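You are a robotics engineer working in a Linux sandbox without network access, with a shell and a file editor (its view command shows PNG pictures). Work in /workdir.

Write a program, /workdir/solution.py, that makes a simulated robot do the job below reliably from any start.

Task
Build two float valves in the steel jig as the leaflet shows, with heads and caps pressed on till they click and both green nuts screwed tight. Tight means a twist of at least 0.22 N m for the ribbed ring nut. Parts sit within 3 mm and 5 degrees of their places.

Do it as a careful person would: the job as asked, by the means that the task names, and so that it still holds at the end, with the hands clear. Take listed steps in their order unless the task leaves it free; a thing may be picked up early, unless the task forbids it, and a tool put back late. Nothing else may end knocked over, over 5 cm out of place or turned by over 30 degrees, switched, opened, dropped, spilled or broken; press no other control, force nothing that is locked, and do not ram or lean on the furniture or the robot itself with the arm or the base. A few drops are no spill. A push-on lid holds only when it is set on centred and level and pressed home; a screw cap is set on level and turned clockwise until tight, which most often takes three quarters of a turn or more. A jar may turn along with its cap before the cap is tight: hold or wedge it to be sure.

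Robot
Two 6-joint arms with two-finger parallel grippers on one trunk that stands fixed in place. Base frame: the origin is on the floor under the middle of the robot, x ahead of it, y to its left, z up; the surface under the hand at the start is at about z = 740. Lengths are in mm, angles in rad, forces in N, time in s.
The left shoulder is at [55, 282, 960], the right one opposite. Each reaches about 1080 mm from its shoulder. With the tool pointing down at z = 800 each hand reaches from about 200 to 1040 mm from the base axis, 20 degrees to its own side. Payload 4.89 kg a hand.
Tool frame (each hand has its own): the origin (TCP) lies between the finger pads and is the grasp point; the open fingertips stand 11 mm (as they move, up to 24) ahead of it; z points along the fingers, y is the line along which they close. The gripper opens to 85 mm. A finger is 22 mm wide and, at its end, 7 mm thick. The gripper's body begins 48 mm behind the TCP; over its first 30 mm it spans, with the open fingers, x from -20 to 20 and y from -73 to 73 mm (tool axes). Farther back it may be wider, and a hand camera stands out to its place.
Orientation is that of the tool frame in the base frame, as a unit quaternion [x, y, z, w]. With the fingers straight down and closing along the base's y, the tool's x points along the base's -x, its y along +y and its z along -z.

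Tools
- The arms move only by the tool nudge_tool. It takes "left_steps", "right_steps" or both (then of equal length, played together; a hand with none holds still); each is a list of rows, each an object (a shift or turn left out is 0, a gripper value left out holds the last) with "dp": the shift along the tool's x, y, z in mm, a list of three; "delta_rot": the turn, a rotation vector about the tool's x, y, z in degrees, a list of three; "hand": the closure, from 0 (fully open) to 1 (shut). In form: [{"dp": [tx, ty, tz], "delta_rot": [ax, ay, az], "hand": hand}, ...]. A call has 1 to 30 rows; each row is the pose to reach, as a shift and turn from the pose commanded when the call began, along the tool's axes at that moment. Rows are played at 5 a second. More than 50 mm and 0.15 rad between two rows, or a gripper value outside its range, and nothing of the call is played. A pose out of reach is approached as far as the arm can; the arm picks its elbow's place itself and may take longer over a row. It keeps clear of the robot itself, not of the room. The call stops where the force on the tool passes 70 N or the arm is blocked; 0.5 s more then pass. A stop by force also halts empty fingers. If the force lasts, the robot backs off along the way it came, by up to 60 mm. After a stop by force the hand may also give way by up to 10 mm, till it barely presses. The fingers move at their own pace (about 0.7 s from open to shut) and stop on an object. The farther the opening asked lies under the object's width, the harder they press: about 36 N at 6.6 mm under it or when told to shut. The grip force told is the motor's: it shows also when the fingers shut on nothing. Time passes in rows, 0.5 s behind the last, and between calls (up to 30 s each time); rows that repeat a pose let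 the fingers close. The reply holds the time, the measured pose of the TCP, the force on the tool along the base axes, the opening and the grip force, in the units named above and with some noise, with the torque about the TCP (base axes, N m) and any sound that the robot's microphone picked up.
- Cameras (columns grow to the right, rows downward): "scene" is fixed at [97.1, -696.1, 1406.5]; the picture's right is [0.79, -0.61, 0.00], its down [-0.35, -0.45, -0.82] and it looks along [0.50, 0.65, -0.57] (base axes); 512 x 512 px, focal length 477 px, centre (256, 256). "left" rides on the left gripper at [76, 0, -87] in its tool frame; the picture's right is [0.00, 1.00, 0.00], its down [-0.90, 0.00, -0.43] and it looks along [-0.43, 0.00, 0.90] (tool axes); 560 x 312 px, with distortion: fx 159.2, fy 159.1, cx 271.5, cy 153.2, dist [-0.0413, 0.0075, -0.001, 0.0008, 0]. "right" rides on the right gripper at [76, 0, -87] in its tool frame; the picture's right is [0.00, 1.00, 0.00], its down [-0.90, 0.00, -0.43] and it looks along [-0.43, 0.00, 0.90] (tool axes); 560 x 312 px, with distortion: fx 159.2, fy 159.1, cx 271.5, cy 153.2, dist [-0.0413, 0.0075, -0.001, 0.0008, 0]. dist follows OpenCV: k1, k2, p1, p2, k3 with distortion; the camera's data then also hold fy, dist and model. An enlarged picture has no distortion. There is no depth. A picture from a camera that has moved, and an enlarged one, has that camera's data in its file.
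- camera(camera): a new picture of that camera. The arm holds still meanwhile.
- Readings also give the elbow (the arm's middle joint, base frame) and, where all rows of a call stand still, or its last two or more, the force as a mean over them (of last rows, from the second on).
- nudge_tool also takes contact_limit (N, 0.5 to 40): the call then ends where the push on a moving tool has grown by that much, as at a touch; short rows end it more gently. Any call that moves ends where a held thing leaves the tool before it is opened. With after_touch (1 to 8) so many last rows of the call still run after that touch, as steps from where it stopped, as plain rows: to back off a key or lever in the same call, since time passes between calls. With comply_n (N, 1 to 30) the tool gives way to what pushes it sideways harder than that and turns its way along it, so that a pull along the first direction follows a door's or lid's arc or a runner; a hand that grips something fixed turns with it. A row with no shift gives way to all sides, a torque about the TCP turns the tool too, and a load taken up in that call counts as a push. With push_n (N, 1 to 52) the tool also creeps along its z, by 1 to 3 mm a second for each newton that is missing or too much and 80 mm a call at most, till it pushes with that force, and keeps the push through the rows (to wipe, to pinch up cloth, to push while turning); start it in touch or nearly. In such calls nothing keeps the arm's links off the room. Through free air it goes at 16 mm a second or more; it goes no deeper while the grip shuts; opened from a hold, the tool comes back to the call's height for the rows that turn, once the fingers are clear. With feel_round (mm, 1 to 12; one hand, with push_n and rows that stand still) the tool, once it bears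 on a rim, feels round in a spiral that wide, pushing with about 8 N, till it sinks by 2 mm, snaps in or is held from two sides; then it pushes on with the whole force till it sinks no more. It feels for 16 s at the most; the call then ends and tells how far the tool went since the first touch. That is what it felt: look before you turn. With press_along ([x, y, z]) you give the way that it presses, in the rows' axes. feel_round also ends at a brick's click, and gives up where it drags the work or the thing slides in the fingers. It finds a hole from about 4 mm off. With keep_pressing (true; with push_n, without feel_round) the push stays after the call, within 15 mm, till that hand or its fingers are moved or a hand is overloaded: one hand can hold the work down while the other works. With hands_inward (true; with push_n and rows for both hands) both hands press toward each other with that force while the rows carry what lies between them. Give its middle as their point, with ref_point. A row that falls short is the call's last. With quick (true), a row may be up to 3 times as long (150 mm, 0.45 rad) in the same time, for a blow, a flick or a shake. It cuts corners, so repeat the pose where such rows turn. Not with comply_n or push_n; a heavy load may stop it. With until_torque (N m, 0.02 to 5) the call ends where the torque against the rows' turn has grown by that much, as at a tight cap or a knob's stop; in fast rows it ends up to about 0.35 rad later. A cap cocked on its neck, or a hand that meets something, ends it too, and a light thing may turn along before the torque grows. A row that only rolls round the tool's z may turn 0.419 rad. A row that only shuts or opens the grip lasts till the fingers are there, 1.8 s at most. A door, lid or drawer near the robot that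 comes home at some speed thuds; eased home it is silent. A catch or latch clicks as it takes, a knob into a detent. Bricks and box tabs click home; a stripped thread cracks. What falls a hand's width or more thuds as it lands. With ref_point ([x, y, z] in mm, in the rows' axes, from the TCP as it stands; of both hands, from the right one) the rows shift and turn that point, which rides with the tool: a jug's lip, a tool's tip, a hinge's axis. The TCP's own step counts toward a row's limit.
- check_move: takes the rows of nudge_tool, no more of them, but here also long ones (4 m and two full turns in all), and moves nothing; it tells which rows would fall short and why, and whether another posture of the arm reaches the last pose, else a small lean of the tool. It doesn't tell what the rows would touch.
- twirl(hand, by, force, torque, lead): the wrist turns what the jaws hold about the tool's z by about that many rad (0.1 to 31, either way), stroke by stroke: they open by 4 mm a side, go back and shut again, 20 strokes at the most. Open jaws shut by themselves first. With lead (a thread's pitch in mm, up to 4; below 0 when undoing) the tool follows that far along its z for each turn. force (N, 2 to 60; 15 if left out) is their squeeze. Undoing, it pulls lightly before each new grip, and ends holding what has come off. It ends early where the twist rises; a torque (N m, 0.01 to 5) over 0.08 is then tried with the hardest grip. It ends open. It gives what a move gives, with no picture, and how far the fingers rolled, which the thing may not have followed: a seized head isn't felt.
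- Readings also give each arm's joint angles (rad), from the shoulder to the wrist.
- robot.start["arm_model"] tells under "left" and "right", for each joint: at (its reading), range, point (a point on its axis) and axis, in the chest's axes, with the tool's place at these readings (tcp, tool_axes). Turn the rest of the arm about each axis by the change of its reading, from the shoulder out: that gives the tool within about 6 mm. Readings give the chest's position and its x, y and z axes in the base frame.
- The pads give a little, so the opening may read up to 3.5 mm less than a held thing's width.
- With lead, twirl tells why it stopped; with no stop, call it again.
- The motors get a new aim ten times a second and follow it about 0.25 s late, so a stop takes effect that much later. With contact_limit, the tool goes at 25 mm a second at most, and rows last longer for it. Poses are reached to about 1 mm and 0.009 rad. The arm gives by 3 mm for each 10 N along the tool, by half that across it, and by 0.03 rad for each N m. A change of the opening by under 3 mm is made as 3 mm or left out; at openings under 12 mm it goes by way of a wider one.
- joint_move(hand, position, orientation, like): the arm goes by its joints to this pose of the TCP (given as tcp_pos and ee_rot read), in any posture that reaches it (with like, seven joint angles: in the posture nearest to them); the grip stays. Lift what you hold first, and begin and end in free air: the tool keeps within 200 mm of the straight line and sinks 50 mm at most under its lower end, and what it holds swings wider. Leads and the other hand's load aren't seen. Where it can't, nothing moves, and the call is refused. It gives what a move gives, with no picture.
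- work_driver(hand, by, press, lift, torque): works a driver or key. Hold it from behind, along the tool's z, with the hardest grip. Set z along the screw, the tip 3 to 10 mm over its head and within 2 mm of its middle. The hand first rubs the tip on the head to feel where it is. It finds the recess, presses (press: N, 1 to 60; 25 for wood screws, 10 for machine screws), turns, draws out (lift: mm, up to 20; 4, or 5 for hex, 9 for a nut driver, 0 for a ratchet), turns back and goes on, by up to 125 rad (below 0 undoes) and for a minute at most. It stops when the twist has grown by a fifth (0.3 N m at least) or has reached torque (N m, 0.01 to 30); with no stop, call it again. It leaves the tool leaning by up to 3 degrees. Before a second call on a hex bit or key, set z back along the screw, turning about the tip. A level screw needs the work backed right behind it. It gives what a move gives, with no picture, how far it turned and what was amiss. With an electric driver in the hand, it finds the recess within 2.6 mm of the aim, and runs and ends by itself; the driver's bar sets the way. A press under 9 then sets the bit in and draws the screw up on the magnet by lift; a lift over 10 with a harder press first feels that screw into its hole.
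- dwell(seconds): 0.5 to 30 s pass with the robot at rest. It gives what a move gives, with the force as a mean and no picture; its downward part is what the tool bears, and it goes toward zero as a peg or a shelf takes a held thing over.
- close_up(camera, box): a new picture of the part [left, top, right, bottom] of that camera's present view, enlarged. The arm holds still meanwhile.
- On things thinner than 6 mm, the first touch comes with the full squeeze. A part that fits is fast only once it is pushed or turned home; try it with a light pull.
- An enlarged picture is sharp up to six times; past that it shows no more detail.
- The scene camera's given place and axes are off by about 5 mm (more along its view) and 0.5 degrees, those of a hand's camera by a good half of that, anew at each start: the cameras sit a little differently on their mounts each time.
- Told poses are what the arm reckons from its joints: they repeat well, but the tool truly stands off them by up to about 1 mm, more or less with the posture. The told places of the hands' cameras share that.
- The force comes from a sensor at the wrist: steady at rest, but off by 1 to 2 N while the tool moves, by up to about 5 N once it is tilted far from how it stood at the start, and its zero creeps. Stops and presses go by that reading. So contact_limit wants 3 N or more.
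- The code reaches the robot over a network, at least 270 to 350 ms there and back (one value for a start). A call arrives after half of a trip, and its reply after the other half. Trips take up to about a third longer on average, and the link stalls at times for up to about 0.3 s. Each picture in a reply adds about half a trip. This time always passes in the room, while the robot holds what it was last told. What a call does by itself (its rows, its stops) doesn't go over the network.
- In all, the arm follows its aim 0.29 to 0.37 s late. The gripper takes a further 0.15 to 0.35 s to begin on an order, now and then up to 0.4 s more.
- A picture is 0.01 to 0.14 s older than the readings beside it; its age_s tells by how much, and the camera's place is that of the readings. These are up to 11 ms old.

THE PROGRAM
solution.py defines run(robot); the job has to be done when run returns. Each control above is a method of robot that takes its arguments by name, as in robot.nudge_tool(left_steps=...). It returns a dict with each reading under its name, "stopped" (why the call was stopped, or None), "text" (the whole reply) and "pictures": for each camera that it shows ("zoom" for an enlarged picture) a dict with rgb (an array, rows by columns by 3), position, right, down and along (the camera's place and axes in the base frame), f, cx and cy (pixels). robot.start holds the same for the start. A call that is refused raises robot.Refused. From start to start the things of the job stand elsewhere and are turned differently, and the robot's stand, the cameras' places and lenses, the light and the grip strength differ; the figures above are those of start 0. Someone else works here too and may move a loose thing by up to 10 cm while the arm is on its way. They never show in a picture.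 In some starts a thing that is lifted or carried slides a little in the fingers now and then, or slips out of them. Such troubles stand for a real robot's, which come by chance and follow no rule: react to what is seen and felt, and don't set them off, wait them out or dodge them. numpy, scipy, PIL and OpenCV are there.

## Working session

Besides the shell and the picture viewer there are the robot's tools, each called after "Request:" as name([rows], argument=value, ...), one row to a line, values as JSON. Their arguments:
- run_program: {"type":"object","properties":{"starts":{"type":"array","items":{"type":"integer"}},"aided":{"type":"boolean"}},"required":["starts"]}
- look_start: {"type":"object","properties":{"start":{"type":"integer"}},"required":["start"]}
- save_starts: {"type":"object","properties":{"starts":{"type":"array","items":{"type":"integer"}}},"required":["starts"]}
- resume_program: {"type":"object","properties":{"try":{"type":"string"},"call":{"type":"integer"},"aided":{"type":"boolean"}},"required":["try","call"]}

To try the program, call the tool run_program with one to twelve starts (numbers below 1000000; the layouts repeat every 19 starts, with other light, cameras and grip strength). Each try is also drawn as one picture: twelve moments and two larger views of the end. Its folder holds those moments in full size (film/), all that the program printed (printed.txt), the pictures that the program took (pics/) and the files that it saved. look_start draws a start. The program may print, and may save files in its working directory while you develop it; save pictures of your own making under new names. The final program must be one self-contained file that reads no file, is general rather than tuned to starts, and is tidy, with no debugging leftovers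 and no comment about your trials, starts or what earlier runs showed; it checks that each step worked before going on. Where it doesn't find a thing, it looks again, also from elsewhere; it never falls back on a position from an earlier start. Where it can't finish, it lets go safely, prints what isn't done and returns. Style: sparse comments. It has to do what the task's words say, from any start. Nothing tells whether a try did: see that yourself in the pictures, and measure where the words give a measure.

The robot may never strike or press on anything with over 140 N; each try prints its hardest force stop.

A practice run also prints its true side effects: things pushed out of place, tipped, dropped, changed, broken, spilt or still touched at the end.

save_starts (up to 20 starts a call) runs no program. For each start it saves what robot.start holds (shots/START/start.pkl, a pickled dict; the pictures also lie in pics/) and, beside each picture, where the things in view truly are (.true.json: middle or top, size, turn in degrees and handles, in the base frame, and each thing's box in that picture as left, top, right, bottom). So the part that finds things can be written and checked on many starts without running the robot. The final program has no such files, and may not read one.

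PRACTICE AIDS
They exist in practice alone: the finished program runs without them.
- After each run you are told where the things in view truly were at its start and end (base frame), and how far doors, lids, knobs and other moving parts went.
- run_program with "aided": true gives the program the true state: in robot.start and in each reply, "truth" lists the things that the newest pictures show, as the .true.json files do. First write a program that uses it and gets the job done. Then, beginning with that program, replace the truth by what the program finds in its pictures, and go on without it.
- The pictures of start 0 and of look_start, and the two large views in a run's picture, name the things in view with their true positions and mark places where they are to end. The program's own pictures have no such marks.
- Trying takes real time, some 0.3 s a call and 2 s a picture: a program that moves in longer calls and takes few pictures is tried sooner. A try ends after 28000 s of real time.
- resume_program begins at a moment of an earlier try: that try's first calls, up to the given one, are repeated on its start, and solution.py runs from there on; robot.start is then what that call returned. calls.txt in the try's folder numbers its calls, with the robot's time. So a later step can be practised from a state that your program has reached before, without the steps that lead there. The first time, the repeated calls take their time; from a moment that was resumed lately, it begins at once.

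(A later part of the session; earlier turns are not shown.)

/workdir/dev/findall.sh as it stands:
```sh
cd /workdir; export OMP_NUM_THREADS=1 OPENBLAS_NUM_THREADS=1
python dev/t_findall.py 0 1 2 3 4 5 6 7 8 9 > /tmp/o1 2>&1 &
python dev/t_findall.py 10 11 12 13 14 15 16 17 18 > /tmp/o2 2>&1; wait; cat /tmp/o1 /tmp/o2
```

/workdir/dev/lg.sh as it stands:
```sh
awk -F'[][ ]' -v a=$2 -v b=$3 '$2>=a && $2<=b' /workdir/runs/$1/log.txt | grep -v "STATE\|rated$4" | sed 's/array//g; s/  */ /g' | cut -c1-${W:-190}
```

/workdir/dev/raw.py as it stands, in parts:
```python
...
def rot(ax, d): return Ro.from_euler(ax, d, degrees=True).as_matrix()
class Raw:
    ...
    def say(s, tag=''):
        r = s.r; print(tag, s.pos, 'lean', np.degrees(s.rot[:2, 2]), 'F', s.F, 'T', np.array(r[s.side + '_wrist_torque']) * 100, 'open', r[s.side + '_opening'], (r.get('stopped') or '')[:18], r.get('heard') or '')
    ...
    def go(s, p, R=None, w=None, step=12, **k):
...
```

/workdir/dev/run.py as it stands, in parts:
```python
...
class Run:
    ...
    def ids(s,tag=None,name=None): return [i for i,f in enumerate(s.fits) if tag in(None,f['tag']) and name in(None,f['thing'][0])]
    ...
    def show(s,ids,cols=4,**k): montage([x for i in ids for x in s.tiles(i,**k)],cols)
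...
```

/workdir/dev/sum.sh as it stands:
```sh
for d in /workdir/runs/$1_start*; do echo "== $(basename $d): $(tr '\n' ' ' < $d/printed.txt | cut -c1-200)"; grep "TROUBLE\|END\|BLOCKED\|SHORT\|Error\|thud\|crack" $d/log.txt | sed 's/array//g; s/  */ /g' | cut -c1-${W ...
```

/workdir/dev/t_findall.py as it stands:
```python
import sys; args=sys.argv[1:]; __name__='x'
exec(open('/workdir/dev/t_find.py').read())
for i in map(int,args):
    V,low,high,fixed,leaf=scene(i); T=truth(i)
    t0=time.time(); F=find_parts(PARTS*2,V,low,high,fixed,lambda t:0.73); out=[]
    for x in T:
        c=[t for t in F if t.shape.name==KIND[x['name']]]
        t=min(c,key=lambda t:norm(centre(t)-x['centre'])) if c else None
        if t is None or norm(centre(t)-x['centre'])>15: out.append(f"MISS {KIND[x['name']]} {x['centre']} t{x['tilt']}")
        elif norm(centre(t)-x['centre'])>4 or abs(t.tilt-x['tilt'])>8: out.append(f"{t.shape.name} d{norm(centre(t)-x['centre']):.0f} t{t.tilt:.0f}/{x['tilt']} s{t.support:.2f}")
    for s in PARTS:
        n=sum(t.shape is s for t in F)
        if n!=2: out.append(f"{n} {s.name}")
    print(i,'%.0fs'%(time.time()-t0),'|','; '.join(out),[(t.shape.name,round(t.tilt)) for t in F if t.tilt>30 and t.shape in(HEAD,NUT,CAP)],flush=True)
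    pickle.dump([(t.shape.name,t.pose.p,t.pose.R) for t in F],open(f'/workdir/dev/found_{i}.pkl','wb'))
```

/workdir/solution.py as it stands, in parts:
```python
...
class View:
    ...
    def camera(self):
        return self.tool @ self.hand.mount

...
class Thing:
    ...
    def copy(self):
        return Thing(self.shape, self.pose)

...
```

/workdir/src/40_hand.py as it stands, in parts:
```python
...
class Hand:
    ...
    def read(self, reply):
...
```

```bash
cd /workdir && for s in 44 47 48 49 52 40; do echo == $s; grep -n "set on head\|set on cap\|snap" runs/036_start$s/log.txt | sed 's/array//g; s/  */ /g' | cut -c1-150; done; echo; awk '/set on head/{f=1} f&&/press|snap/{print} /let go/{f=0}' runs/036_start44/log.txt runs/036_start48/log.txt | sed 's/array//g; s/  */ /g' | cut -c1-150
```

```text
== 44
324:[492 835s] set on head left bottom [612.9 -30.5 913.8] seat 909 drop -2.0 [-0.7 1.1 0.1]
333:[501 848s] reply left [612.1 -30.4 969.9] F [-1. 1. 15.9] open 40.7 snap
357:[536 904s] set on head right bottom [ 612.8 -150.1 913.8] seat 909 drop -2.0 [-0.2 -0.2 0.6]
365:[544 916s] reply right [ 612.1 -149.8 969.5] F [-2.1 -1.3 14.8] open 40.7 snap
546:[797 1534s] set on cap right bottom [ 613.2 -150.3 973.5] seat 971 drop -2.0 [-1.5 -0.5 10.5]
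549:[800 1538s] reply right [ 614.2 -150.1 999. ] F [-2.3 -0.6 18.4] open 28.8 snap
572:[828 1584s] set on cap left bottom [612.9 -31.3 973.2] seat 971 drop -2.0 [-0.8 0.3 8.1]
575:[831 1588s] reply left [613.8 -31.9 998.5] F [-0.8 0.9 15.2] open 28.4 snap
== 47
289:[447 784s] set on head left bottom [611.6 -30.7 913.8] seat 909 drop -2.0 [0. 0.3 0.5]
305:[463 807s] reply left [612.2 -30.5 970.8] F [ 0.9 2.4 37.3] open 40.7 snap
333:[496 861s] set on head right bottom [ 611.6 -150.3 913.9] seat 909 drop -2.0 [-0.4 -0.1 -0.4]
341:[504 872s] reply right [ 611.3 -150.6 969.2] F [-1.2 -0.2 13.7] open 41.0 snap
607:[870 1676s] set on cap right bottom [ 611.1 -150.7 973.2] seat 971 drop -2.0 [-1.5 0.4 8.8]
610:[873 1680s] reply right [ 612. -150.3 997.8] F [-1.3 0.5 15.4] open 28.8 snap
634:[904 1732s] set on cap left bottom [611.6 -31.6 975.2] seat 971 drop -2.0 [-0.2 -0.1 2. ]
640:[910 1740s] reply left [612.1 -31.6 999.9] F [-0.2 0.3 15.4] open 28.8 snap
== 48
284:[458 777s] set on head right bottom [611.1 -98.6 913.5] seat 909 drop -2.0 [ 0.5 0.1 -0.5]
292:[466 788s] reply right [611.7 -98.9 969.8] F [-1.6 -0.6 14.2] open 40.6 snap
327:[519 886s] set on head left bottom [610.8 21.1 913.8] seat 909 drop -2.0 [0. 0. 0.]
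336:[528 899s] reply right [611. 21.2 969.8] F [-1.2 -0.8 15.2] open 40.6 snap
514:[772 1506s] set on cap right bottom [611.5 -99.6 973.4] seat 971 drop -2.0 [-0.2 0.7 8.6]
517:[775 1510s] reply right [611.6 -99.2 997.9] F [ 0. -0.1 15.4] open 28.9 snap
540:[810 1565s] set on cap left bottom [612.9 20.1 972.6] seat 971 drop -2.0 [-0.7 0.8 7.5]
544:[814 1571s] reply left [614.4 20.4 998.3] F [-0.5 0.3 16.7] open 28.9 snap
== 49
292:[457 769s] set on head right bottom [661. -48.4 913.6] seat 909 drop -2.0 [ 0.5 0.1 -0.1]
301:[466 782s] reply right [661.2 -48.9 970. ] F [-0.4 -0.5 14.7] open 40.5 snap
325:[501 837s] set on head left bottom [661. 70.9 912.7] seat 909 drop -2.0 [0.1 0.1 0.6]
334:[510 849s] reply left [660.8 70.9 969.6] F [-0.6 -1.1 16.7] open 40.7 snap
511:[753 1447s] set on cap left bottom [661.9 70.2 973. ] seat 971 drop -2.0 [-0.6 -0.1 7.6]
514:[756 1451s] reply left [662.7 70. 998.2] F [-1. 0. 15.] open 28.8 snap
537:[791 1507s] set on cap right bottom [660.8 -49.4 973.3] seat 971 drop -2.0 [0.3 0.2 9.8]
540:[794 1511s] reply right [661.3 -49.8 998.2] F [-0.2 0.1 17.6] open 28.4 snap
== 52
275:[432 754s] set on head right bottom [ 609.9 -100.1 913.3] seat 909 drop -2.0 [0.2 0.4 0.5]
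283:[440 766s] reply right [609.3 -99.8 970. ] F [-0.7 0. 12.9] open 40.7 snap
318:[487 856s] set on head left bottom [610. 19.8 913.4] seat 909 drop -2.0 [0.3 0.4 0.1]
327:[496 869s] reply right [609.5 20.7 969.5] F [-0.4 -0.7 16.6] open 40.7 snap
506:[750 1505s] set on cap left bottom [610.1 18.4 972.8] seat 971 drop -2.0 [-0.1 0.3 9.4]
509:[753 1510s] reply left [610.7 18.2 999. ] F [-0.5 0.8 15.4] open 28.8 snap
532:[785 1564s] set on cap right bottom [ 610.8 -101.5 973.2] seat 971 drop -2.0 [-0.6 0.4 8.9]
535:[788 1568s] reply right [ 611.6 -101.3 999.1] F [-0.4 1. 15.3] open 28.8 snap
== 40

[493 836s] press 1.5 [612. -29.9 975.3] [-0.4 -0.1 2.3]
[494 838s] press 3.0 [612.1 -30.1 975.2] [-0.6 0.5 5.9]
[495 839s] press 4.5 [612.2 -30.2 975.2] [-0.9 0.8 7.7]
[496 841s] press 6.0 [612.3 -30.3 975.1] [-1. 1. 11.7]
[497 842s] press 7.5 [612.4 -30.9 974.7] [-1.3 1.2 13.1]
[498 843s] press 9.0 [612.1 -30.6 974.3] [-0.7 1.5 15.8]
[499 845s] press 10.5 [612. -30.4 974. ] [-0.4 1. 17.9]
[500 846s] press 12.0 [612.3 -30.6 973.7] [-1.4 1.2 19.5]
[501 848s] reply left [612.1 -30.4 969.9] F [-1. 1. 15.9] open 40.7 snap
[501 848s] press 13.5 [612.1 -30.4 969.9] [-1. 1. 15.9]
[537 906s] press 1.5 [ 611.4 -150.1 974.5] [-1. -0.5 3.7]
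[538 907s] press 3.0 [ 611.4 -150.1 974.5] [-1.3 -0.6 5.9]
[539 909s] press 4.5 [ 611.5 -150.1 974.5] [-1.7 -0.8 10.2]
[540 910s] press 6.0 [ 611.7 -150. 974.5] [-1.9 -0.5 12.6]
[541 911s] press 7.5 [ 611.8 -149.8 974.3] [-2. -1. 15.7]
[542 913s] press 9.0 [ 611.5 -150.1 973.9] [-2.5 -0.1 17.9]
[543 914s] press 10.5 [ 612.2 -150. 973.6] [-2.7 -0.9 20.2]
[544 916s] reply right [ 612.1 -149.8 969.5] F [-2.1 -1.3 14.8] open 40.7 snap
[544 916s] press 12.0 [ 612.1 -149.8 969.5] [-2.1 -1.3 14.8]
[459 779s] press 1.5 [610.9 -99.2 974.9] [-0.1 0.7 2.4]
[460 780s] press 3.0 [610.9 -99.1 974.9] [-0.6 0.2 5.1]
[461 782s] press 4.5 [611. -99.1 974.8] [-1. 0.2 9.2]
[462 783s] press 6.0 [611.1 -99. 974.8] [-1.2 -0.2 11.7]
[463 784s] press 7.5 [611.2 -98.9 974.5] [-1.5 -0.3 15.2]
[464 786s] press 9.0 [611.5 -98.9 974.3] [-1.5 -0.5 17.1]
[465 787s] press 10.5 [611.7 -98.8 974. ] [-1.9 -0.6 19.2]
[466 788s] reply right [611.7 -98.9 969.8] F [-1.6 -0.6 14.2] open 40.6 snap
[466 788s] press 12.0 [611.7 -98.9 969.8] [-1.6 -0.6 14.2]
[520 888s] press 1.5 [610.6 20.8 975.2] [-0.2 -0.1 2.8]
[521 889s] press 3.0 [610.6 20.7 975.2] [-0.5 0. 4.9]
[522 890s] press 4.5 [610.6 20.8 975.2] [-0.9 -0.4 8.7]
[523 892s] press 6.0 [610.7 20.8 975.1] [-1.2 -0.5 10.9]
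[524 893s] press 7.5 [610.8 20.9 974.8] [-1.3 -0.6 14.1]
[525 895s] press 9.0 [610.6 20.8 974.5] [-1.1 -0.3 16. ]
[526 896s] press 10.5 [611. 21.1 974.1] [-1.4 -1. 17.8]
[527 897s] press 12.0 [610.7 20.8 973.6] [-1.3 -0.6 19.4]
[528 899s] reply right [611. 21.2 969.8] F [-1.2 -0.8 15.2] open 40.6 snap
[528 899s] press 13.5 [611. 21.2 969.8] [-1.2 -0.8 15.2]
```

```bash
cd /workdir && (time bash dev/findall.sh) 2>&1 | cut -c1-200 | tail -45
```

```text
0 22s | diaphragm d11 t153/24 s0.76 []
1 22s |  []
2 20s | diaphragm d11 t162/14 s0.71 [('head', 90)]
3 24s | diaphragm d9 t171/0 s0.60; diaphragm d12 t168/13 s0.68 [('head', 90)]
4 20s |  []
5 21s |  [('head', 90)]
6 22s | diaphragm d9 t163/16 s0.72 []
7 20s | filter d4 t3/0 s0.65; diaphragm d8 t167/0 s0.64 []
8 19s | diaphragm d12 t178/0 s0.71; diaphragm d10 t172/0 s0.66 []
9 18s |  []
10 20s | diaphragm d12 t175/0 s0.63 [('head', 90)]
11 21s | diaphragm d10 t176/0 s0.72; diaphragm d12 t174/0 s0.78 []
12 23s | diaphragm d12 t161/22 s0.67 []
13 21s |  []
14 19s |  [('head', 89)]
15 19s |  [('head', 90)]
16 17s | diaphragm d11 t177/0 s0.75 [('head', 90)]
17 20s | insert d0 t14/0 s0.52; diaphragm d12 t165/0 s0.67 [('head', 90)]
18 19s | diaphragm d11 t177/0 s0.70; diaphragm d11 t179/0 s0.82 []

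real	3m34.609s
user	6m16.144s
sys	0m1.486s
```

```bash
cd /workdir && bash dev/lg.sh 036_start47 380 470 "\| way " | cut -c1-200 | head -90; bash dev/lg.sh 036_start54 330 500 "\| way " | grep -i "filter" | cut -c1-200
```

```text
[380 670s] fit 47 hold filter [ 654.5 -175.3 974.9] tilt 0.86 support 0.66 latest 0.66
[380 670s] in hand [ 0.5 0. 59.1] [ 0.8 0.6 59. ] 1.25
[387 685s] set on filter right bottom [ 611.5 -150.3 895.6] seat 895 drop -1.0 [-0.7 0.5 2.7]
[388 686s] let go right [ 610.8 -150.3 953.6] 13.5 [-0.1 0.2 -0.2]
[393 693s] fit 48 inspect filter [ 610.8 -150.9 917. ] tilt 0.06 support 0.76 latest 0.71
[393 693s] inspect filter right [-0.2 -0.4 -0. ] 0.76 free [0.4 0.1 0.1] 1.93 0.79
[400 704s] fit 49 locate filter [565.2 66.6 767.3] tilt 0.74 support 0.74 latest 0.73
[400 704s] grip left filter top 9 25.4 [565. 67.1 804.4] -52.26 0.74
[403 710s] fit 50 take filter [565.1 66.7 767.3] tilt 0.68 support 0.74 latest 0.65
[409 720s] fit 51 mate tube [610.5 -30.5 841.9] tilt 0.08 support 0.78 latest 0.76
[409 720s] mate [611. -30.5 926.9] [610.4 -30.6 926.9]
[410 720s] fit 52 hold filter [656.4 -55.7 974.2] tilt 1.84 support 0.61 latest 0.61
[410 720s] in hand [-0.1 -0. 59.3] [ 0.4 -0.3 59.3] 1.81
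[414 729s] set on filter left bottom [610.6 -30.4 895. ] seat 895 drop -1.0 [0.1 0. 3.5]
[415 731s] let go left [608.8 -30.2 953.2] 13.2 [ 0.4 -0.1 0.5]
[420 738s] fit 53 inspect filter [609.8 -30.8 917. ] tilt 0.07 support 0.78 latest 0.76
[420 738s] inspect filter left [-0.6 -0.2 -0. ] 0.78 free [ 0.4 -0.2 -0.3] 1.57 0.77
[426 747s] fit 54 locate head [636.4 106.5 771.2] tilt 0.0 support 0.76 latest 0.76
[426 747s] grip left head top 13 53 [636.4 106.5 806.4] 0.05 0.0
[433 760s] fit 55 take head [636.4 106.5 771.1] tilt 0.21 support 0.74 latest 0.7
[439 770s] fit 56 mate tube [610.7 -30.5 841.8] tilt 0.1 support 0.76 latest 0.76
[439 770s] mate [610.4 -30.6 926.9] [610.6 -30.5 926.8]
[440 770s] fit 57 hold head [654.8 -56.5 990.1] tilt 0.15 support 0.72 latest 0.72
[440 770s] in hand [-0.8 -0. 61.7] [-1.1 -0.3 61.1] 0.51
[447 784s] reply left [611.6 -30.8 974.9] F [0. 0.3 0.5] open 40.7 stopped in row 10 (left hand): the force on the tool changed by as much as was asked; the commanded pose now l 
[447 784s] set on head left bottom [611.6 -30.7 913.8] seat 909 drop -2.0 [0. 0.3 0.5]
[448 786s] press 1.5 [611.2 -30.4 975. ] [0.1 0.3 3.4]
[449 787s] press 3.0 [611.3 -30.3 974.9] [-0.2 0.6 5.3]
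[450 788s] press 4.5 [611. -30.7 975. ] [0.4 1. 9.5]
[451 790s] press 6.0 [611.4 -30.6 975. ] [-0.4 1. 11.5]
[452 791s] press 7.5 [610.8 -30.4 974.6] [ 1.2 1.2 14.5]
[453 793s] press 9.0 [611.2 -30.5 974.2] [-0.1 1.5 16.3]
[454 794s] press 10.5 [611.2 -30.5 973.8] [-0.4 1.4 18.4]
[455 796s] press 12.0 [610.9 -30.3 973.5] [ 1. 0.8 20.2]
[456 797s] press 13.5 [611.4 -30.4 971.4] [-0.3 1.9 18.2]
[457 799s] press 15.0 [611.3 -30.4 971.4] [ 1.6 1.3 22.2]
[458 800s] press 16.5 [611.4 -30.6 971.4] [ 0.2 3.2 24.5]
[459 802s] press 18.0 [611.4 -30.5 971.4] [ 1.1 1.9 28.3]
[460 803s] press 19.5 [611.4 -30.5 971.4] [ 1.1 1.9 30. ]
[461 804s] press 21.0 [611.5 -30.5 971.3] [ 0.6 2.1 33.8]
[462 806s] press 22.5 [611.8 -30.5 971.2] [ 0.6 2.3 35.6]
[463 807s] reply left [612.2 -30.5 970.8] F [ 0.9 2.4 37.3] open 40.7 snap
[463 807s] press 24.0 [612.2 -30.5 970.8] [ 0.9 2.4 37.3]
[465 811s] let go left [610.2 -30.2 971.3] 13.6 [ 1. -0.3 0. ]
[470 817s] fit 58 inspect head [611.9 -30.8 935. ] tilt 0.11 support 0.55 latest 0.57
[470 817s] inspect head left [ 1.2 -0.2 0. ] 0.55 free [-0.3 0.1 1.2] 2.6 0.71
[373 629s] fit 40 locate filter [594.7 69.4 768.1] tilt 0.0 support 0.74 latest 0.71
[373 629s] grip left filter top 9 25.4 [594.7 69.4 805.2] 84.46 0.0
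[376 634s] fit 41 take filter [594.8 69.4 767.9] tilt 0.29 support 0.72 latest 0.62
[383 645s] fit 43 hold filter [705.6 -56.4 973.3] tilt 1.1 support 0.73 latest 0.73
[390 659s] set on filter left bottom [661.9 -30.6 894.7] seat 895 drop -2.0 [-0.4 0.4 4.8]
[396 667s] fit 44 inspect filter [661.8 -30.4 917. ] tilt 0.05 support 0.77 latest 0.74
[396 667s] inspect filter left [0.9 0.1 0. ] 0.77 free [ 0.4 -0.2 0.1] 1.89 0.78
[404 682s] fit 45 locate filter [ 519. -308.7 747.6] tilt 85.9 support 0.76 latest 0.69
[404 682s] grip right filter side 5.5 26.2 [ 524.7 -311.4 765.8] 156.44 4.12
[411 694s] fit 46 take filter [ 518.9 -308.8 747.6] tilt 85.97 support 0.68 latest 0.55
[416 706s] fit 47 hold filter [555.4 -39.6 965.4] tilt 0.5 support 0.59 latest 0.59
[422 714s] fit 48 locate filter [556.7 -40. 966.2] tilt 1.78 support 0.69 latest 0.6
[422 714s] grip left filter top 9 25.4 [ 555.6 -40.1 1003.3] 0.9 1.78
[427 722s] fit 49 take filter [556.8 -40.1 966.1] tilt 1.96 support 0.64 latest 0.49
[436 736s] fit 51 hold filter [ 670.8 -101.5 974.2] tilt 1.0 support 0.62 latest 0.62
[439 744s] set on filter right bottom [ 661.1 -151.2 895.8] seat 895 drop 0.0 [-0.2 0.8 2.5]
[445 752s] fit 52 inspect filter [ 660.6 -151.4 917. ] tilt 0.06 support 0.76 latest 0.73
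[445 752s] inspect filter right [-0.4 -0.5 -0. ] 0.76 free [ 0.6 -0.5 0. ] 3.17 0.77
```

```bash
cd /workdir && cat dev/run.py; cat src/15_shapes.py | sed -n 1,220p
```

```text
exec(open('/workdir/dev/lib.py').read())
ALLSH={s.name:s for s in (*PARTS,SOCKET)}|{'plate':PLATE,'leaflet':LEAFLET,'sockets':SOCKETS}|{f'holder{i}':s for i,s in enumerate(HOLDERS)}
def unpack(t): return Thing(gripper(int(t[0][7:])) if t[0].startswith('gripper') else ALLSH[t[0]],Pose(t[1],t[2]))
class Run:
    def __init__(s,name):
        s.dir=glob.glob(f'/workdir/runs/{name}*')[0]; s.name=s.dir.split('/')[-1]; s.L=pickle.load(open(s.dir+'/log.pkl','rb')); s.fits=s.L['fits']
        s.pics=sorted(glob.glob(s.dir+'/pics/*_zoom.png'),key=lambda f:int(f.split('/')[-1].split('_')[0]))[-len(s.L['views']):]
    def view(s,i):
        d=s.L['views'][i]; h=FakeHand(d['side']); h.mount=Pose(*d['mount']); h.balance=d['balance']; h.shift=d['shift']; h.opening=d['opening']
        v=View(dict(d['pic'],rgb=np.array(Image.open(s.pics[i]).convert('RGB'))),h); v.call=d['call']; return v
    def calls(s,a,b): return [s.view(i) for i,d in enumerate(s.L['views']) if a<=d['call']<=b]
    def fit(s,i):
        f=s.fits[i]; return unpack(f['thing']),[s.view(j) for j in f['views']],[unpack(o) for o in f['others']]
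    def ids(s,tag=None,name=None): return [i for i,f in enumerate(s.fits) if tag in(None,f['tag']) and name in(None,f['thing'][0])]
    def tiles(s,i,plain=False,zoom=1):
        t,V,O=s.fit(i); return [overlay(v,[] if plain else [t],O,zoom=zoom,text=f"{s.name} {i} {s.fits[i]['tag']} c{v.call}") for v in V]
    def show(s,ids,cols=4,**k): montage([x for i in ids for x in s.tiles(i,**k)],cols)
    def state(s,call=None):
        S=s.L['states']; return S[max(k for k in S if call is None or k<=call)]


def circle(count):
    around = (np.arange(count) + 0.5) * 2 * np.pi / count
    return np.c_[np.cos(around), np.sin(around), np.zeros(count)]


def line(a, b, step):
    count = max(1, int(norm(np.subtract(b, a)) / step + 0.5))
    return a + np.outer((np.arange(count) + 0.5) / count, np.subtract(b, a))


def edge_rows(points, tangents, outward, play):
    """Rows of: place, direction, the way out of the body (zero on a crease), likely error."""
    rows = np.zeros((len(points), 10))
    rows[:, :3], rows[:, 3:6], rows[:, 6:9], rows[:, 9] = points, tangents, outward, play
    return rows


class Turned:
    """A body of revolution, from the corners (radius, height, chamfer) of its section."""
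    CELL = 0.2

    def __init__(self, name, colour, corners, lines=(), vague=(0, 0)):
        self.name, self.colour, self.lines, self.vague = name, colour, lines, vague
        plain, section = np.array([corner[:2] for corner in corners], float), []
        for i, corner in enumerate(corners):
            ways = (plain[i - 1], plain[(i + 1) % len(plain)]) if corner[2:] else (plain[i],)
            section += [plain[i] + unit(way - plain[i]) * sum(corner[2:]) for way in ways]
        self.section = np.array(section)
        self.sides = np.roll(self.section, -1, 0) - self.section
        self.radius, self.height = self.section.max(0)
        self.middle = Z * self.height / 2
        self.size = np.hypot(self.radius, self.height / 2)

    @cached_property
    def field(self):
        r, z = np.meshgrid(np.arange(0, self.radius + 12, self.CELL), np.arange(-12, self.height + 12, self.CELL))
        at, gap, inside = np.dstack([r, z]), np.inf, False
        for a, side in zip(self.section, self.sides):
            if a[0] or side[0]:
                along = np.clip(dot(at - a, side) / dot(side, side), 0, 1)
                gap = np.minimum(gap, norm(at - a - along[..., None] * side, axis=-1))
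                if side[1]:
                    crosses = (z > a[1]) != (z > a[1] + side[1])
                    inside ^= crosses & (r < a[0] + side[0] * (z - a[1]) / side[1])
        return np.where(inside, -gap, gap).astype(np.float32)

    def distance(self, points):
        column = np.hypot(points[..., 0], points[..., 1]) / self.CELL
        row = (points[..., 2] + 12) / self.CELL
        i, j = np.clip(row, 0, len(self.field) - 1), np.minimum(column, self.field.shape[1] - 1)
        beyond = np.hypot(row - i, column - j) * self.CELL
        return self.field[(i + 0.5).astype(int), (j + 0.5).astype(int)] + beyond

    @cached_property
    def cloud(self):
        rings = [point for a, side in zip(self.section, self.sides) for point in [a, *line(a, a + side, 3)]]
        return np.vstack([circle(int(2 * r) + 1) * r + Z * z for r, z in rings])

    def edges(self, eye):
        normals = unit(self.sides[:, ::-1] * [1, -1])
        lengths = norm(self.sides, axis=1)
        rows = []
        for i, (r, z) in enumerate(self.section):
            if r > 0 and not self.vague[0] < z < self.vague[1]:
                out = circle(int(np.clip(3 * r, 16, 64)))
                points = out * r + Z * z
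                before, after = (out * n[0] + Z * n[1] for n in (normals[i - 1], normals[i]))
                a, b = dot(before, unit(eye - points)), dot(after, unit(eye - points))
                convex = dot(self.sides[i - 1], normals[i]) > 0
                rim = (a * b < 0) & convex
                play = 0.45 if min(lengths[i - 1], lengths[i]) < 2.5 else 0.25
                found = edge_rows(points, np.cross(Z, out), (before + after) * rim[:, None], np.where(rim, 0.12, play))
                rows.append(found[rim | (np.minimum(a, b) > 0.22)])
            n = normals[i]
            cosine = (n[0] * r + n[1] * (z - eye[2])) / (n[0] * np.hypot(*eye[:2]) + 1e-9)
            if lengths[i] > 2.5 and n[0] > 0.1 and abs(cosine) < 1:
                steps = line(self.section[i], self.section[i] + self.sides[i], 2.5)
                for sign in (1, -1):
                    out = turn(Z, heading(eye) + sign * np.degrees(np.arccos(cosine))) @ X
                    rows.append(edge_rows(steps[:, :1] * out + steps[:, 1:] * Z, n[0] * Z - n[1] * out,
                                          n[0] * out + n[1] * Z, 0.12))
        rows += [edge_rows(line(a, b, 2), unit(b - a), 0, 0.15) for a, b in self.lines]
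        return np.vstack(rows)


class Head(Turned):
    """The valve's head: a turned body with a bent spout on its x side."""
    BORE = 5.5
    PATH = np.array([[20, 0, 29], [25.5, 0, 28.6], [28.3, 0, 26.3], [29, 0, 23], [29, 0, 5.8]])

    def __init__(self, *section, **details):
        super().__init__(*section, **details)
        self.size += 8

    def distance(self, points):
        gap = np.inf
        for a, b in zip(self.PATH, self.PATH[1:]):
            along = np.clip(dot(points - a, b - a) / dot(b - a, b - a), 0, 1)
            gap = np.minimum(gap, norm(points - a - along[..., None] * (b - a), axis=-1))
        spout = np.maximum(gap - self.BORE, self.PATH[-1, 2] - points[..., 2])
        return np.minimum(super().distance(points), spout)

    @cached_property
    def cloud(self):
        rings = [centre + circle(12) @ swing(Z, unit(b - a)).T * self.BORE
                 for a, b in zip(self.PATH, self.PATH[1:]) for centre in [*line(a, b, 3), b]]
        return np.vstack([super().cloud, *rings])

    def edges(self, eye):
        rows = [super().edges(eye)]
        for a, b in zip(self.PATH, self.PATH[1:]):
            centres = line(a, b, 1.5)
            across = unit(np.cross(b - a, eye - centres))
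            rows += [edge_rows(centres + out * self.BORE, unit(b - a), out, 0.15) for out in (across, -across)]
        out = circle(20)
        end = self.PATH[-1] + out * self.BORE
        rim = dot(out, eye - end) * dot(-Z, eye - end) < 0
        return np.vstack(rows + [edge_rows(end, np.cross(Z, out), out - Z, 0.15)[rim]])


class Blocks:
    """A body made of boxes, each given by two corners."""

    def __init__(self, boxes):
        boxes = np.sort(np.array(boxes, float), axis=1)
        self.centres, self.halves = boxes.mean(1), (boxes[:, 1] - boxes[:, 0]) / 2
        low, high = boxes[:, 0].min(0), boxes[:, 1].max(0)
        self.middle, self.size = (low + high) / 2, norm(high - low) / 2

    def distance(self, points):
        gap = np.inf
        for centre, half in zip(self.centres, self.halves):
            x, y, z = (np.abs(points[..., k] - centre[k]) - half[k] for k in range(3))
            outside = np.sqrt(np.maximum(x, 0) ** 2 + np.maximum(y, 0) ** 2 + np.maximum(z, 0) ** 2)
            gap = np.minimum(gap, outside + np.minimum(np.maximum(np.maximum(x, y), z), 0))
        return gap

    @cached_property
    def cloud(self):
        points = []
        for centre, half in zip(self.centres, self.halves):
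            grid = np.stack(np.meshgrid(*(np.linspace(-1, 1, int(h / 3) + 2) for h in half)), -1).reshape(-1, 3)
            points.append(centre + half * grid[np.abs(grid).max(1) == 1])
        return np.vstack(points)


class Sheet(Blocks):
    """A board that stretches along x from the middle of its lower edge."""

    def __init__(self, colour, length, width, thickness):
        super().__init__([[(0, -width / 2, -thickness), (length, width / 2, 0)]])
        self.colour = colour
        self.corners = np.array([[0, -0.5, 0], [0, 0.5, 0], [1, 0.5, 0], [1, -0.5, 0]]) * [length, width, 0]

    def edges(self, eye):
        return np.vstack([edge_rows(line(a, b, 5), unit(b - a), np.cross(Z, unit(b - a)), 0.3)
                          for a, b in zip(self.corners, np.roll(self.corners, -1, 0))])


class Group:
    """Shapes that are fixed to each other, each at its pose."""

    def __init__(self, colour, *members):
        self.colour, self.members = colour, members
        self.cloud = np.vstack([pose @ shape.cloud for shape, pose in members])
        self.middle = (self.cloud.min(0) + self.cloud.max(0)) / 2
        self.size = norm(self.cloud - self.middle, axis=1).max()

    def distance(self, points):
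        return np.min([shape.distance(pose.inv() @ points) for shape, pose in self.members], axis=0)

    def edges(self, eye):
        rows = []
        for shape, pose in self.members:
            own = shape.edges(pose.inv() @ eye)
            rows.append(edge_rows(pose @ own[:, :3], own[:, 3:6] @ pose.R.T, own[:, 6:9] @ pose.R.T, own[:, 9]))
        return np.vstack(rows)


@lru_cache(maxsize=None)
def gripper(opening, whole=True):
    """The fingers at an opening in whole mm; with `whole`, also the palm, camera and wrist."""
    h, t = opening / 2, tip_ahead(opening)
    finger = [[(-11, h, t - 37.5), (11, h + 7, t)], [(-8, h + 7, t - 45), (8, h + 14.5, t - 6)],
              [(-14, h + 7, t - 56), (14, h + 24, t - 36)], [(-14, h + 7, t - 70), (14, h + 33, t - 45)]]
    body = []
    if whole:
        finger += [[(-19.5, h + 1, t - 62), (19.5, h + 16, t - 40)], [(-14, h + 7, -58), (14, 51 + h / 2, -34)]]
        body = [[(-20, -45, -100), (20, 45, -48)], [(-20, -73, -88), (20, 73, -56)], [(-38, -38, -175), (38, 38, -88)],
                [(-58, -17, -122), (101, 17, -80)]]
    return Blocks(finger + [np.array(box) * [1, -1, 1] for box in finger] + body)


def polygon(radius, z, count):
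    corners = circle(count) @ turn(Z, 180 / count).T * radius + Z * z
    return list(zip(corners, np.roll(corners, 1, 0)))


TUBE = Turned("tube", "pale", [(8, 0), (10.4, 0, 1), (10.4, 36), (16.2, 36), (16.2, 46), (20, 46), (20, 49, 0.6),
                               (11, 49), (11, 170), (8, 170)], vague=(30, 45))
COLLAR = Turned("collar", "red", [(11.75, 0, 1), (16.9, 0, 1), (16.9, 24, 1), (11.75, 24, 1)])
GUARD = Turned("guard", "pale", [(11.75, 0, 1), (28.5, 0, 1.8), (28.5, 36), (26.3, 36), (26.3, 3.5), (11.75, 3.5)])
FLOAT = Turned("float", "blue", [(12.25, 0), (24.3, 0, 2), (24.3, 50, 2), (12.25, 50)])
FILTER = Turned("filter", "yellow", [(0, 0), (6.6, 0, 2), (6.6, 32), (9, 32), (9, 34), (6.2, 34), (6.2, 44, 0.7), (0, 44)])
HEAD = Head("head", "pale", [(11.3, 0, 1.2), (14.9, 0), (14.9, 15.4), (21, 19.4), (21, 37.7), (20, 37.7), (20, 52, 0.8),
                              (16.7, 52, 0.8), (16.7, 43), (0, 43), (0, 31), (11.3, 31)], vague=(38, 44))
DIAPHRAGM = Turned("diaphragm", "black", [(0, 0), (15.9, 0), (15.9, 4), (6, 4), (6, 13.7), (0, 13.7)], polygon(1.85, 14, 8))
INSERT = Turned("insert", "orange", [(7, 0, 1), (16, 0, 1), (16, 5), (18.5, 5), (18.5, 8), (11, 8), (11, 27, 0.8),
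                                     (0, 27), (0, 12), (7, 12)])
NUT = Turned("nut", "green", [(20.5, 0), (24.7, 0), (24.7, 16, 0.8), (12, 16), (12, 13), (20.5, 13)])
CAP = Turned("cap", "blue", [(11.2, 0, 1), (14.4, 0), (14.4, 16, 2), (0, 16), (0, 13), (11.2, 13)])
SOCKET = Turned("socket", "pale", [(0, 0), (27, 0), (27, 52), (0, 52)], polygon(20.25, 52.01, 6), vague=(-1, 1))
SOCKETS = Group("pale", (SOCKET, Pose([0, 60, -52])), (SOCKET, Pose([0, -60, -52])))
PLATE = Sheet("pale", 120, 230, 10)
LEAFLET = Sheet("pale", 297, 420, 4)
HOLDERS = [Turned("holder", "beige", [(bore, 0), (r, 0), (r, h), (bore, h)])
           for bore, r, h in ((11.2, 17, 38), (7, 11, 34), (0, 12, 6), (0, 10, 10), (0, 6.5, 6))]
PARTS = TUBE, COLLAR, GUARD, FLOAT, FILTER, HEAD, DIAPHRAGM, INSERT, NUT, CAP
```

```bash
cd /workdir && cp solution.py /tmp/sol_dev_036.py && cat dev/raw.py - > solution.py <<'EOF'
def tr(robot, tag):
    T = robot.camera(camera='left')['truth']
    T = T if isinstance(T, list) else [t for v in T.values() for t in v]
    for t in T:
        if np.hypot(t['centre'][0]-661, t['centre'][1]+30) < 15 and t['name'].split()[-1] in ('tube','filter','head'):
            print('   ', tag, {k: v for k, v in t.items() if k not in ('box',)})
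def run(robot):
    h = Raw(robot, 'left', (661, -30))
    h.say('start')
    tr(robot, 'a')
    p0, R0 = h.p.copy(), h.R.copy()
    for name, ax in (('x', 'x'), ('y', 'y')):
        for d in (1.5, 0, -1.5, 0):
            Rw = rot(ax, d)
            c = p0 - [0, 0, 55]
            h.go(c + Rw @ (p0 - c), Rw @ R0).say(f'tilt {name} {d}')
    tr(robot, 'b')
EOF
grep -n "^55[5-8] \|^46[5-9] " runs/036_start54/calls.txt | cut -c1-200; head -3 runs/036_start54/calls.txt | cut -c1-200
```

```text
465:465 785.7 s close_up
466:466 786.2 s close_up
467:467 788.2 s nudge_tool
468:468 789.8 s nudge_tool
469:469 791.4 s nudge_tool
555:555 957.9 s nudge_tool
556:556 959.2 s nudge_tool
557:557 960.6 s nudge_tool
558:558 961.9 s nudge_tool
1 2.2 s nudge_tool
2 4.5 s nudge_tool
3 4.9 s close_up
```

Request:
resume_program(try="036_start54", call=557, aided=true)

```text
start 54: the program ran to its end; ended at 973 s after 10 calls; force stops 0; side effects: iv head1 is still touched; picture: runs/037_start54/film.png
truly, at the start (base frame, mm): riser tube middle [803.0, 290.0, 831.0], turned 53.0 degrees; height collar middle [696.0, 160.0, 758.0], turned 90.0 degrees; float guard middle [723.0, 223.0, 764.0], turned 82.0 degrees; ring float middle [803.0, 88.0, 771.0], turned 2.0 degrees; inlet filter middle [594.0, 70.0, 768.0], turned 120.0 degrees; rubber diaphragm middle [509.0, 148.0, 747.0], turned 63.0 degrees; pilot insert middle [644.0, 213.0, 759.0], turned -102.0 degrees; riser tube middle [611.0, -477.0, 831.0], turned 131.0 degrees; height collar middle [680.0, -360.0, 758.0], turned -90.0 degrees; float guard middle [782.0, -350.0, 764.0], turned 32.0 degrees; ring float middle [796.0, -455.0, 771.0], turned 137.0 degrees; inlet filter middle [518.0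, -308.0, 748.0], turned -112.0 degrees; rubber diaphragm middle [543.0, -462.0, 751.0], turned -104.0 degrees; pilot insert middle [595.0, -334.0, 759.0], turned -90.0 degrees; spout head middle [665.0, 78.0, 763.0], turned 140.0 degrees; ribbed ring nut middle [685.0, 312.0, 754.0], turned 40.0 degrees
truly, at the end (base frame, mm): riser tube middle [661.0, -30.0, 842.0], turned 89.0 degrees; height collar middle [660.0, -29.0, 818.0], turned 80.0 degrees; float guard middle [661.0, -31.0, 848.0], turned 81.0 degrees; ring float middle [661.0, -30.0, 859.0], turned 1.0 degrees; rubber diaphragm middle [509.0, 148.0, 747.0], turned 63.0 degrees; pilot insert middle [644.0, 213.0, 759.0], turned -102.0 degrees; riser tube middle [660.0, -150.0, 842.0], turned 148.0 degrees; height collar middle [660.0, -150.0, 818.0], turned -54.0 degrees; float guard middle [661.0, -150.0, 848.0], turned 44.0 degrees; ring float middle [660.0, -151.0, 859.0], turned 135.0 degrees; rubber diaphragm middle [543.0, -462.0, 751.0], turned -104.0 degrees; pilot insert middle [595.0, -334.0, 759.0], turned -90.0 degrees; spout head middle [661.0, -38.0, 936.0], turned -90.0 degrees; ribbed ring nut middle [685.0, 312.0, 754.0], turned 40.0 degrees; dust cap middle [647.0, 157.0, 754.0], turned 37.0 degrees; spout head middle [660.0, -157.0, 935.0], turned -90.0 degrees
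start [660.3 -29.5 971.4] lean [-0.1 -0.3] F [-1.2  1.4 19.9] T [-7.  0.  0.] open 40.3  
    a {'name': 'riser tube', 'centre': [660.0, -30.0, 842.0], 'size': [40.0, 40.0, 170.0], 'yaw': 89.0, 'tilt': 0, 'foot_top_z': [757.0, 927.0]}
    a {'name': 'inlet filter', 'centre': [661.0, -30.0, 917.0], 'size': [18.0, 18.0, 44.0], 'yaw': 36.0, 'tilt': 0, 'foot_top_z': [895.0, 939.0]}
    a {'name': 'spout head', 'centre': [660.0, -37.0, 937.0], 'size': [56.0, 42.0, 52.0], 'yaw': -90.0, 'tilt': 0, 'foot_top_z': [910.0, 963.0]}
tilt x 1.5 [660.9 -31.6 971.3] lean [-0.2  0.9] F [-0.9  1.9 20.1] T [-32.  -8.   3.] open 40.3  
tilt x 0 [660.6 -29.7 971.2] lean [-0.2 -0.4] F [-1.   1.7 19.6] T [ 5. -3. -5.] open 40.3  
tilt x -1.5 [659.9 -28.4 971.2] lean [ 0.1 -1.4] F [-1.5  1.7 17.8] T [ 0. -7. -4.] open 40.3  
tilt x 0 [660.3 -29.9 971.3] lean [-0.  -0.7] F [ 0.   1.3 17.4] T [-27.  -6.   5.] open 40.3  
tilt y 1.5 [662.1 -29.9 971.5] lean [-1.3 -0.7] F [-0.1  0.3 18.4] T [-29. -30.   2.] open 40.3  
tilt y 0 [660.4 -30.  971.3] lean [-0.4 -0.6] F [-1.3  2.1 19.1] T [-16.   2.   2.] open 40.3  
tilt y -1.5 [658.8 -30.2 971. ] lean [ 1.1 -0.4] F [-0.9  2.1 17.5] T [-13.  13.   2.] open 40.3  
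tilt y 0 [660.8 -30.4 971.4] lean [ 0.  -0.5] F [-0.1  0.4 16.8] T [-30. -27.  -1.] open 40.3  
    b {'name': 'riser tube', 'centre': [661.0, -30.0, 842.0], 'size': [40.0, 40.0, 170.0], 'yaw': 89.0, 'tilt': 1, 'foot_top_z': [757.0, 927.0]}
    b {'name': 'inlet filter', 'centre': [662.0, -31.0, 917.0], 'size': [18.0, 18.0, 44.0], 'yaw': 36.0, 'tilt': 1, 'foot_top_z': [895.0, 939.0]}
    b {'name': 'spout head', 'centre': [661.0, -38.0, 936.0], 'size': [56.0, 42.0, 52.0], 'yaw': -90.0, 'tilt': 2, 'foot_top_z': [910.0, 963.0]}
```

```bash
cd /workdir && for d in runs/036_start4[04789] runs/036_start5[24] runs/025_start*; do echo "== $d"; grep "inspect filter [lr]\|set on head\|snap" $d/log.txt | grep -v "F.*open 28" | sed 's/array//g; s/  */ /g' | cut -c1-130; done
```

```text
== runs/036_start40
[433 789s] inspect filter left [ 0.9 -0.3 0. ] 0.77 free [ 0.2 -0.3 0. ] 1.63 0.77
== runs/036_start44
[438 746s] inspect filter right [-0.1 -0.5 0. ] 0.78 free [ 0.3 -0.1 0. ] 1.09 0.79
[468 794s] inspect filter left [-0.1 -0.1 0. ] 0.77 free [ 0.4 -0. 0.2] 1.65 0.79
[492 835s] set on head left bottom [612.9 -30.5 913.8] seat 909 drop -2.0 [-0.7 1.1 0.1]
[501 848s] reply left [612.1 -30.4 969.9] F [-1. 1. 15.9] open 40.7 snap
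[536 904s] set on head right bottom [ 612.8 -150.1 913.8] seat 909 drop -2.0 [-0.2 -0.2 0.6]
[544 916s] reply right [ 612.1 -149.8 969.5] F [-2.1 -1.3 14.8] open 40.7 snap
== runs/036_start47
[393 693s] inspect filter right [-0.2 -0.4 -0. ] 0.76 free [0.4 0.1 0.1] 1.93 0.79
[420 738s] inspect filter left [-0.6 -0.2 -0. ] 0.78 free [ 0.4 -0.2 -0.3] 1.57 0.77
[447 784s] set on head left bottom [611.6 -30.7 913.8] seat 909 drop -2.0 [0. 0.3 0.5]
[463 807s] reply left [612.2 -30.5 970.8] F [ 0.9 2.4 37.3] open 40.7 snap
[496 861s] set on head right bottom [ 611.6 -150.3 913.9] seat 909 drop -2.0 [-0.4 -0.1 -0.4]
[504 872s] reply right [ 611.3 -150.6 969.2] F [-1.2 -0.2 13.7] open 41.0 snap
== runs/036_start48
[401 683s] inspect filter right [ 0.2 -0.2 0. ] 0.75 free [ 0.1 -0. -0. ] 0.6 0.75
[430 729s] inspect filter left [ 0.3 -0.6 0. ] 0.76 free [ 0.2 -0.1 0.1] 1.22 0.77
[458 777s] set on head right bottom [611.1 -98.6 913.5] seat 909 drop -2.0 [ 0.5 0.1 -0.5]
[466 788s] reply right [611.7 -98.9 969.8] F [-1.6 -0.6 14.2] open 40.6 snap
[519 886s] set on head left bottom [610.8 21.1 913.8] seat 909 drop -2.0 [0. 0. 0.]
[528 899s] reply right [611. 21.2 969.8] F [-1.2 -0.8 15.2] open 40.6 snap
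== runs/036_start49
[401 676s] inspect filter right [ 0.6 -0.4 -0. ] 0.77 free [ 0.2 0. -0.6] 0.77 0.78
[431 724s] inspect filter left [-0.6 0.2 0. ] 0.76 free [ 0.4 -0.3 0.3] 2.4 0.79
[457 769s] set on head right bottom [661. -48.4 913.6] seat 909 drop -2.0 [ 0.5 0.1 -0.1]
[466 782s] reply right [661.2 -48.9 970. ] F [-0.4 -0.5 14.7] open 40.5 snap
[501 837s] set on head left bottom [661. 70.9 912.7] seat 909 drop -2.0 [0.1 0.1 0.6]
[510 849s] reply left [660.8 70.9 969.6] F [-0.6 -1.1 16.7] open 40.7 snap
== runs/036_start52
[372 652s] inspect filter left [0.3 0. 0. ] 0.76 free [ 0.1 -0.2 0. ] 1.0 0.77
[406 709s] inspect filter right [ 0.3 -0.2 0.1] 0.75 free [0.3 0.2 0.5] 1.69 0.77
[432 754s] set on head right bottom [ 609.9 -100.1 913.3] seat 909 drop -2.0 [0.2 0.4 0.5]
[440 766s] reply right [609.3 -99.8 970. ] F [-0.7 0. 12.9] open 40.7 snap
[487 856s] set on head left bottom [610. 19.8 913.4] seat 909 drop -2.0 [0.3 0.4 0.1]
[496 869s] reply right [609.5 20.7 969.5] F [-0.4 -0.7 16.6] open 40.7 snap
== runs/036_start54
[396 667s] inspect filter left [0.9 0.1 0. ] 0.77 free [ 0.4 -0.2 0.1] 1.89 0.78
[445 752s] inspect filter right [-0.4 -0.5 -0. ] 0.76 free [ 0.6 -0.5 0. ] 3.17 0.77
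[470 794s] set on head right bottom [ 661.9 -151.1 913.9] seat 909 drop -2.0 [-0.1 0.3 -0.2]
[478 805s] reply right [ 660.9 -150.9 969.8] F [-1.1 0.3 13.6] open 40.9 snap
[548 948s] set on head left bottom [661. -30.4 913.4] seat 909 drop -2.0 [-0.1 1. -0.2]
[616 1049s] reply left [481.6 59.5 830.4] F [ 0.3 1.4 -0.1] open 41.2 snap
== runs/025_start17
[401 662s] inspect filter right [-0.4 0.2 -0. ] 0.63 free [-0.4 0. -0. ] 1.91 0.63
[433 710s] inspect filter left [-0. -0.2 0. ] 0.75 free [ 0.2 -0.1 0.1] 1.0 0.74
[461 757s] set on head right bottom [659.7 -49.9 913.9] seat 909 drop -2.0 [-0.6 0.1 -0.1]
[462 762s] reply right [659.5 -49.3 970. ] F [-1. 0.3 1.3] open 40.8 stopped in row 20 (right hand): the force on the tool changed
[510 848s] set on head left bottom [659. 70.2 914.2] seat 909 drop -2.0 [-0.8 0.2 0.6]
[511 854s] reply right [658.9 70.7 970.4] F [-0.8 0.5 0.9] open 39.9 stopped in row 22 (right hand): the force on the tool changed
== runs/025_start2
== runs/025_start3
[454 746s] inspect filter left [0.7 0.4 0.1] 0.75 free [ 0. -0.2 0.2] 0.85 0.76
[485 797s] inspect filter right [ 1.2 -0.2 -0.1] 0.74 free [ 0.2 0.2 -0.6] 0.96 0.74
[505 830s] set on head right bottom [610.1 -98.2 913.5] seat 909 drop -2.0 [-0.6 0.6 0.7]
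[506 835s] reply right [611.1 -98.5 969.9] F [-1.2 0.5 1.2] open 40.7 stopped in row 20 (right hand): the force on the tool change
[559 934s] set on head left bottom [610.4 22.1 913.6] seat 909 drop -2.0 [-0.2 0. 1. ]
[560 940s] reply right [610.4 22.3 973. ] F [-0.3 0.1 1.3] open 39.9 stopped in row 22 (right hand): the force on the tool changed
== runs/025_start5
[396 668s] inspect filter left [-0.2 -0.2 -0. ] 0.75 free [ 0.3 -0.1 -0.3] 1.32 0.79
[449 762s] inspect filter right [ 0.5 -0.5 0. ] 0.78 free [0.3 0.1 0.1] 1.36 0.79
[475 805s] set on head right bottom [659.6 -50. 913.6] seat 909 drop -2.0 [-0.3 -0.8 0.9]
[476 810s] reply right [659.9 -48.9 970. ] F [-0.3 -0.4 0.9] open 40.8 stopped in row 20 (right hand): the force on the tool chang
[595 1036s] set on head left bottom [659.2 70. 913.5] seat 909 drop -2.0 [ 0.3 -0.4 0.6]
[596 1041s] reply left [658.7 69.8 969.8] F [ 1.1 -0.1 1.5] open 40.8 stopped in row 20 (left hand): the force on the tool changed
== runs/025_start8
[362 616s] inspect filter right [0.8 0.3 0. ] 0.74 free [-0. 0.1 -0.1] 0.68 0.76
[507 861s] inspect filter left [ 0. 0.2 -0. ] 0.76 free [ 0.1 0.1 -0.4] 0.73 0.73
[530 902s] set on head right bottom [ 658.9 -150.2 913.5] seat 909 drop -2.0 [-0.7 0.5 -0.4]
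[531 907s] reply right [ 659.1 -149.3 969.8] F [-0.6 0.2 2. ] open 40.6 stopped in row 20 (right hand): the force on the tool chan
[562 958s] set on head left bottom [659.9 -30.9 913.9] seat 909 drop -2.0 [-0.5 0.8 1. ]
[563 963s] reply left [659.5 -30.6 970. ] F [-0.3 0.4 1. ] open 40.3 stopped in row 21 (left hand): the force on the tool changed 
```

```bash
cd /workdir && cat > /tmp/t.py <<'EOF'
exec(open('/workdir/dev/run.py').read())
R=Run('036_start54')
print([(i,R.fits[i]['tag']) for i in R.ids(None,'head')])
R.show([58,60,61,62],cols=4,plain=True)
EOF
python /tmp/t.py
```

```text
[(53, 'locate'), (54, 'take'), (56, 'hold'), (57, 'inspect'), (58, 'locate'), (59, 'take'), (60, 'hold'), (61, 'locate'), (62, 'take'), (63, 'hold'), (64, 'locate'), (65, 'take'), (67, 'hold'), (68, 'inspect'), (69, 'locate'), (70, 'take'), (73, 'locate'), (74, 'locate'), (75, 'take'), (76, 'hold'), (77, 'locate'), (78, 'take'), (79, 'locate'), (80, 'take'), (81, 'hold'), (82, 'locate'), (83, 'take'), (84, 'hold'), (85, 'locate'), (86, 'take')]
```

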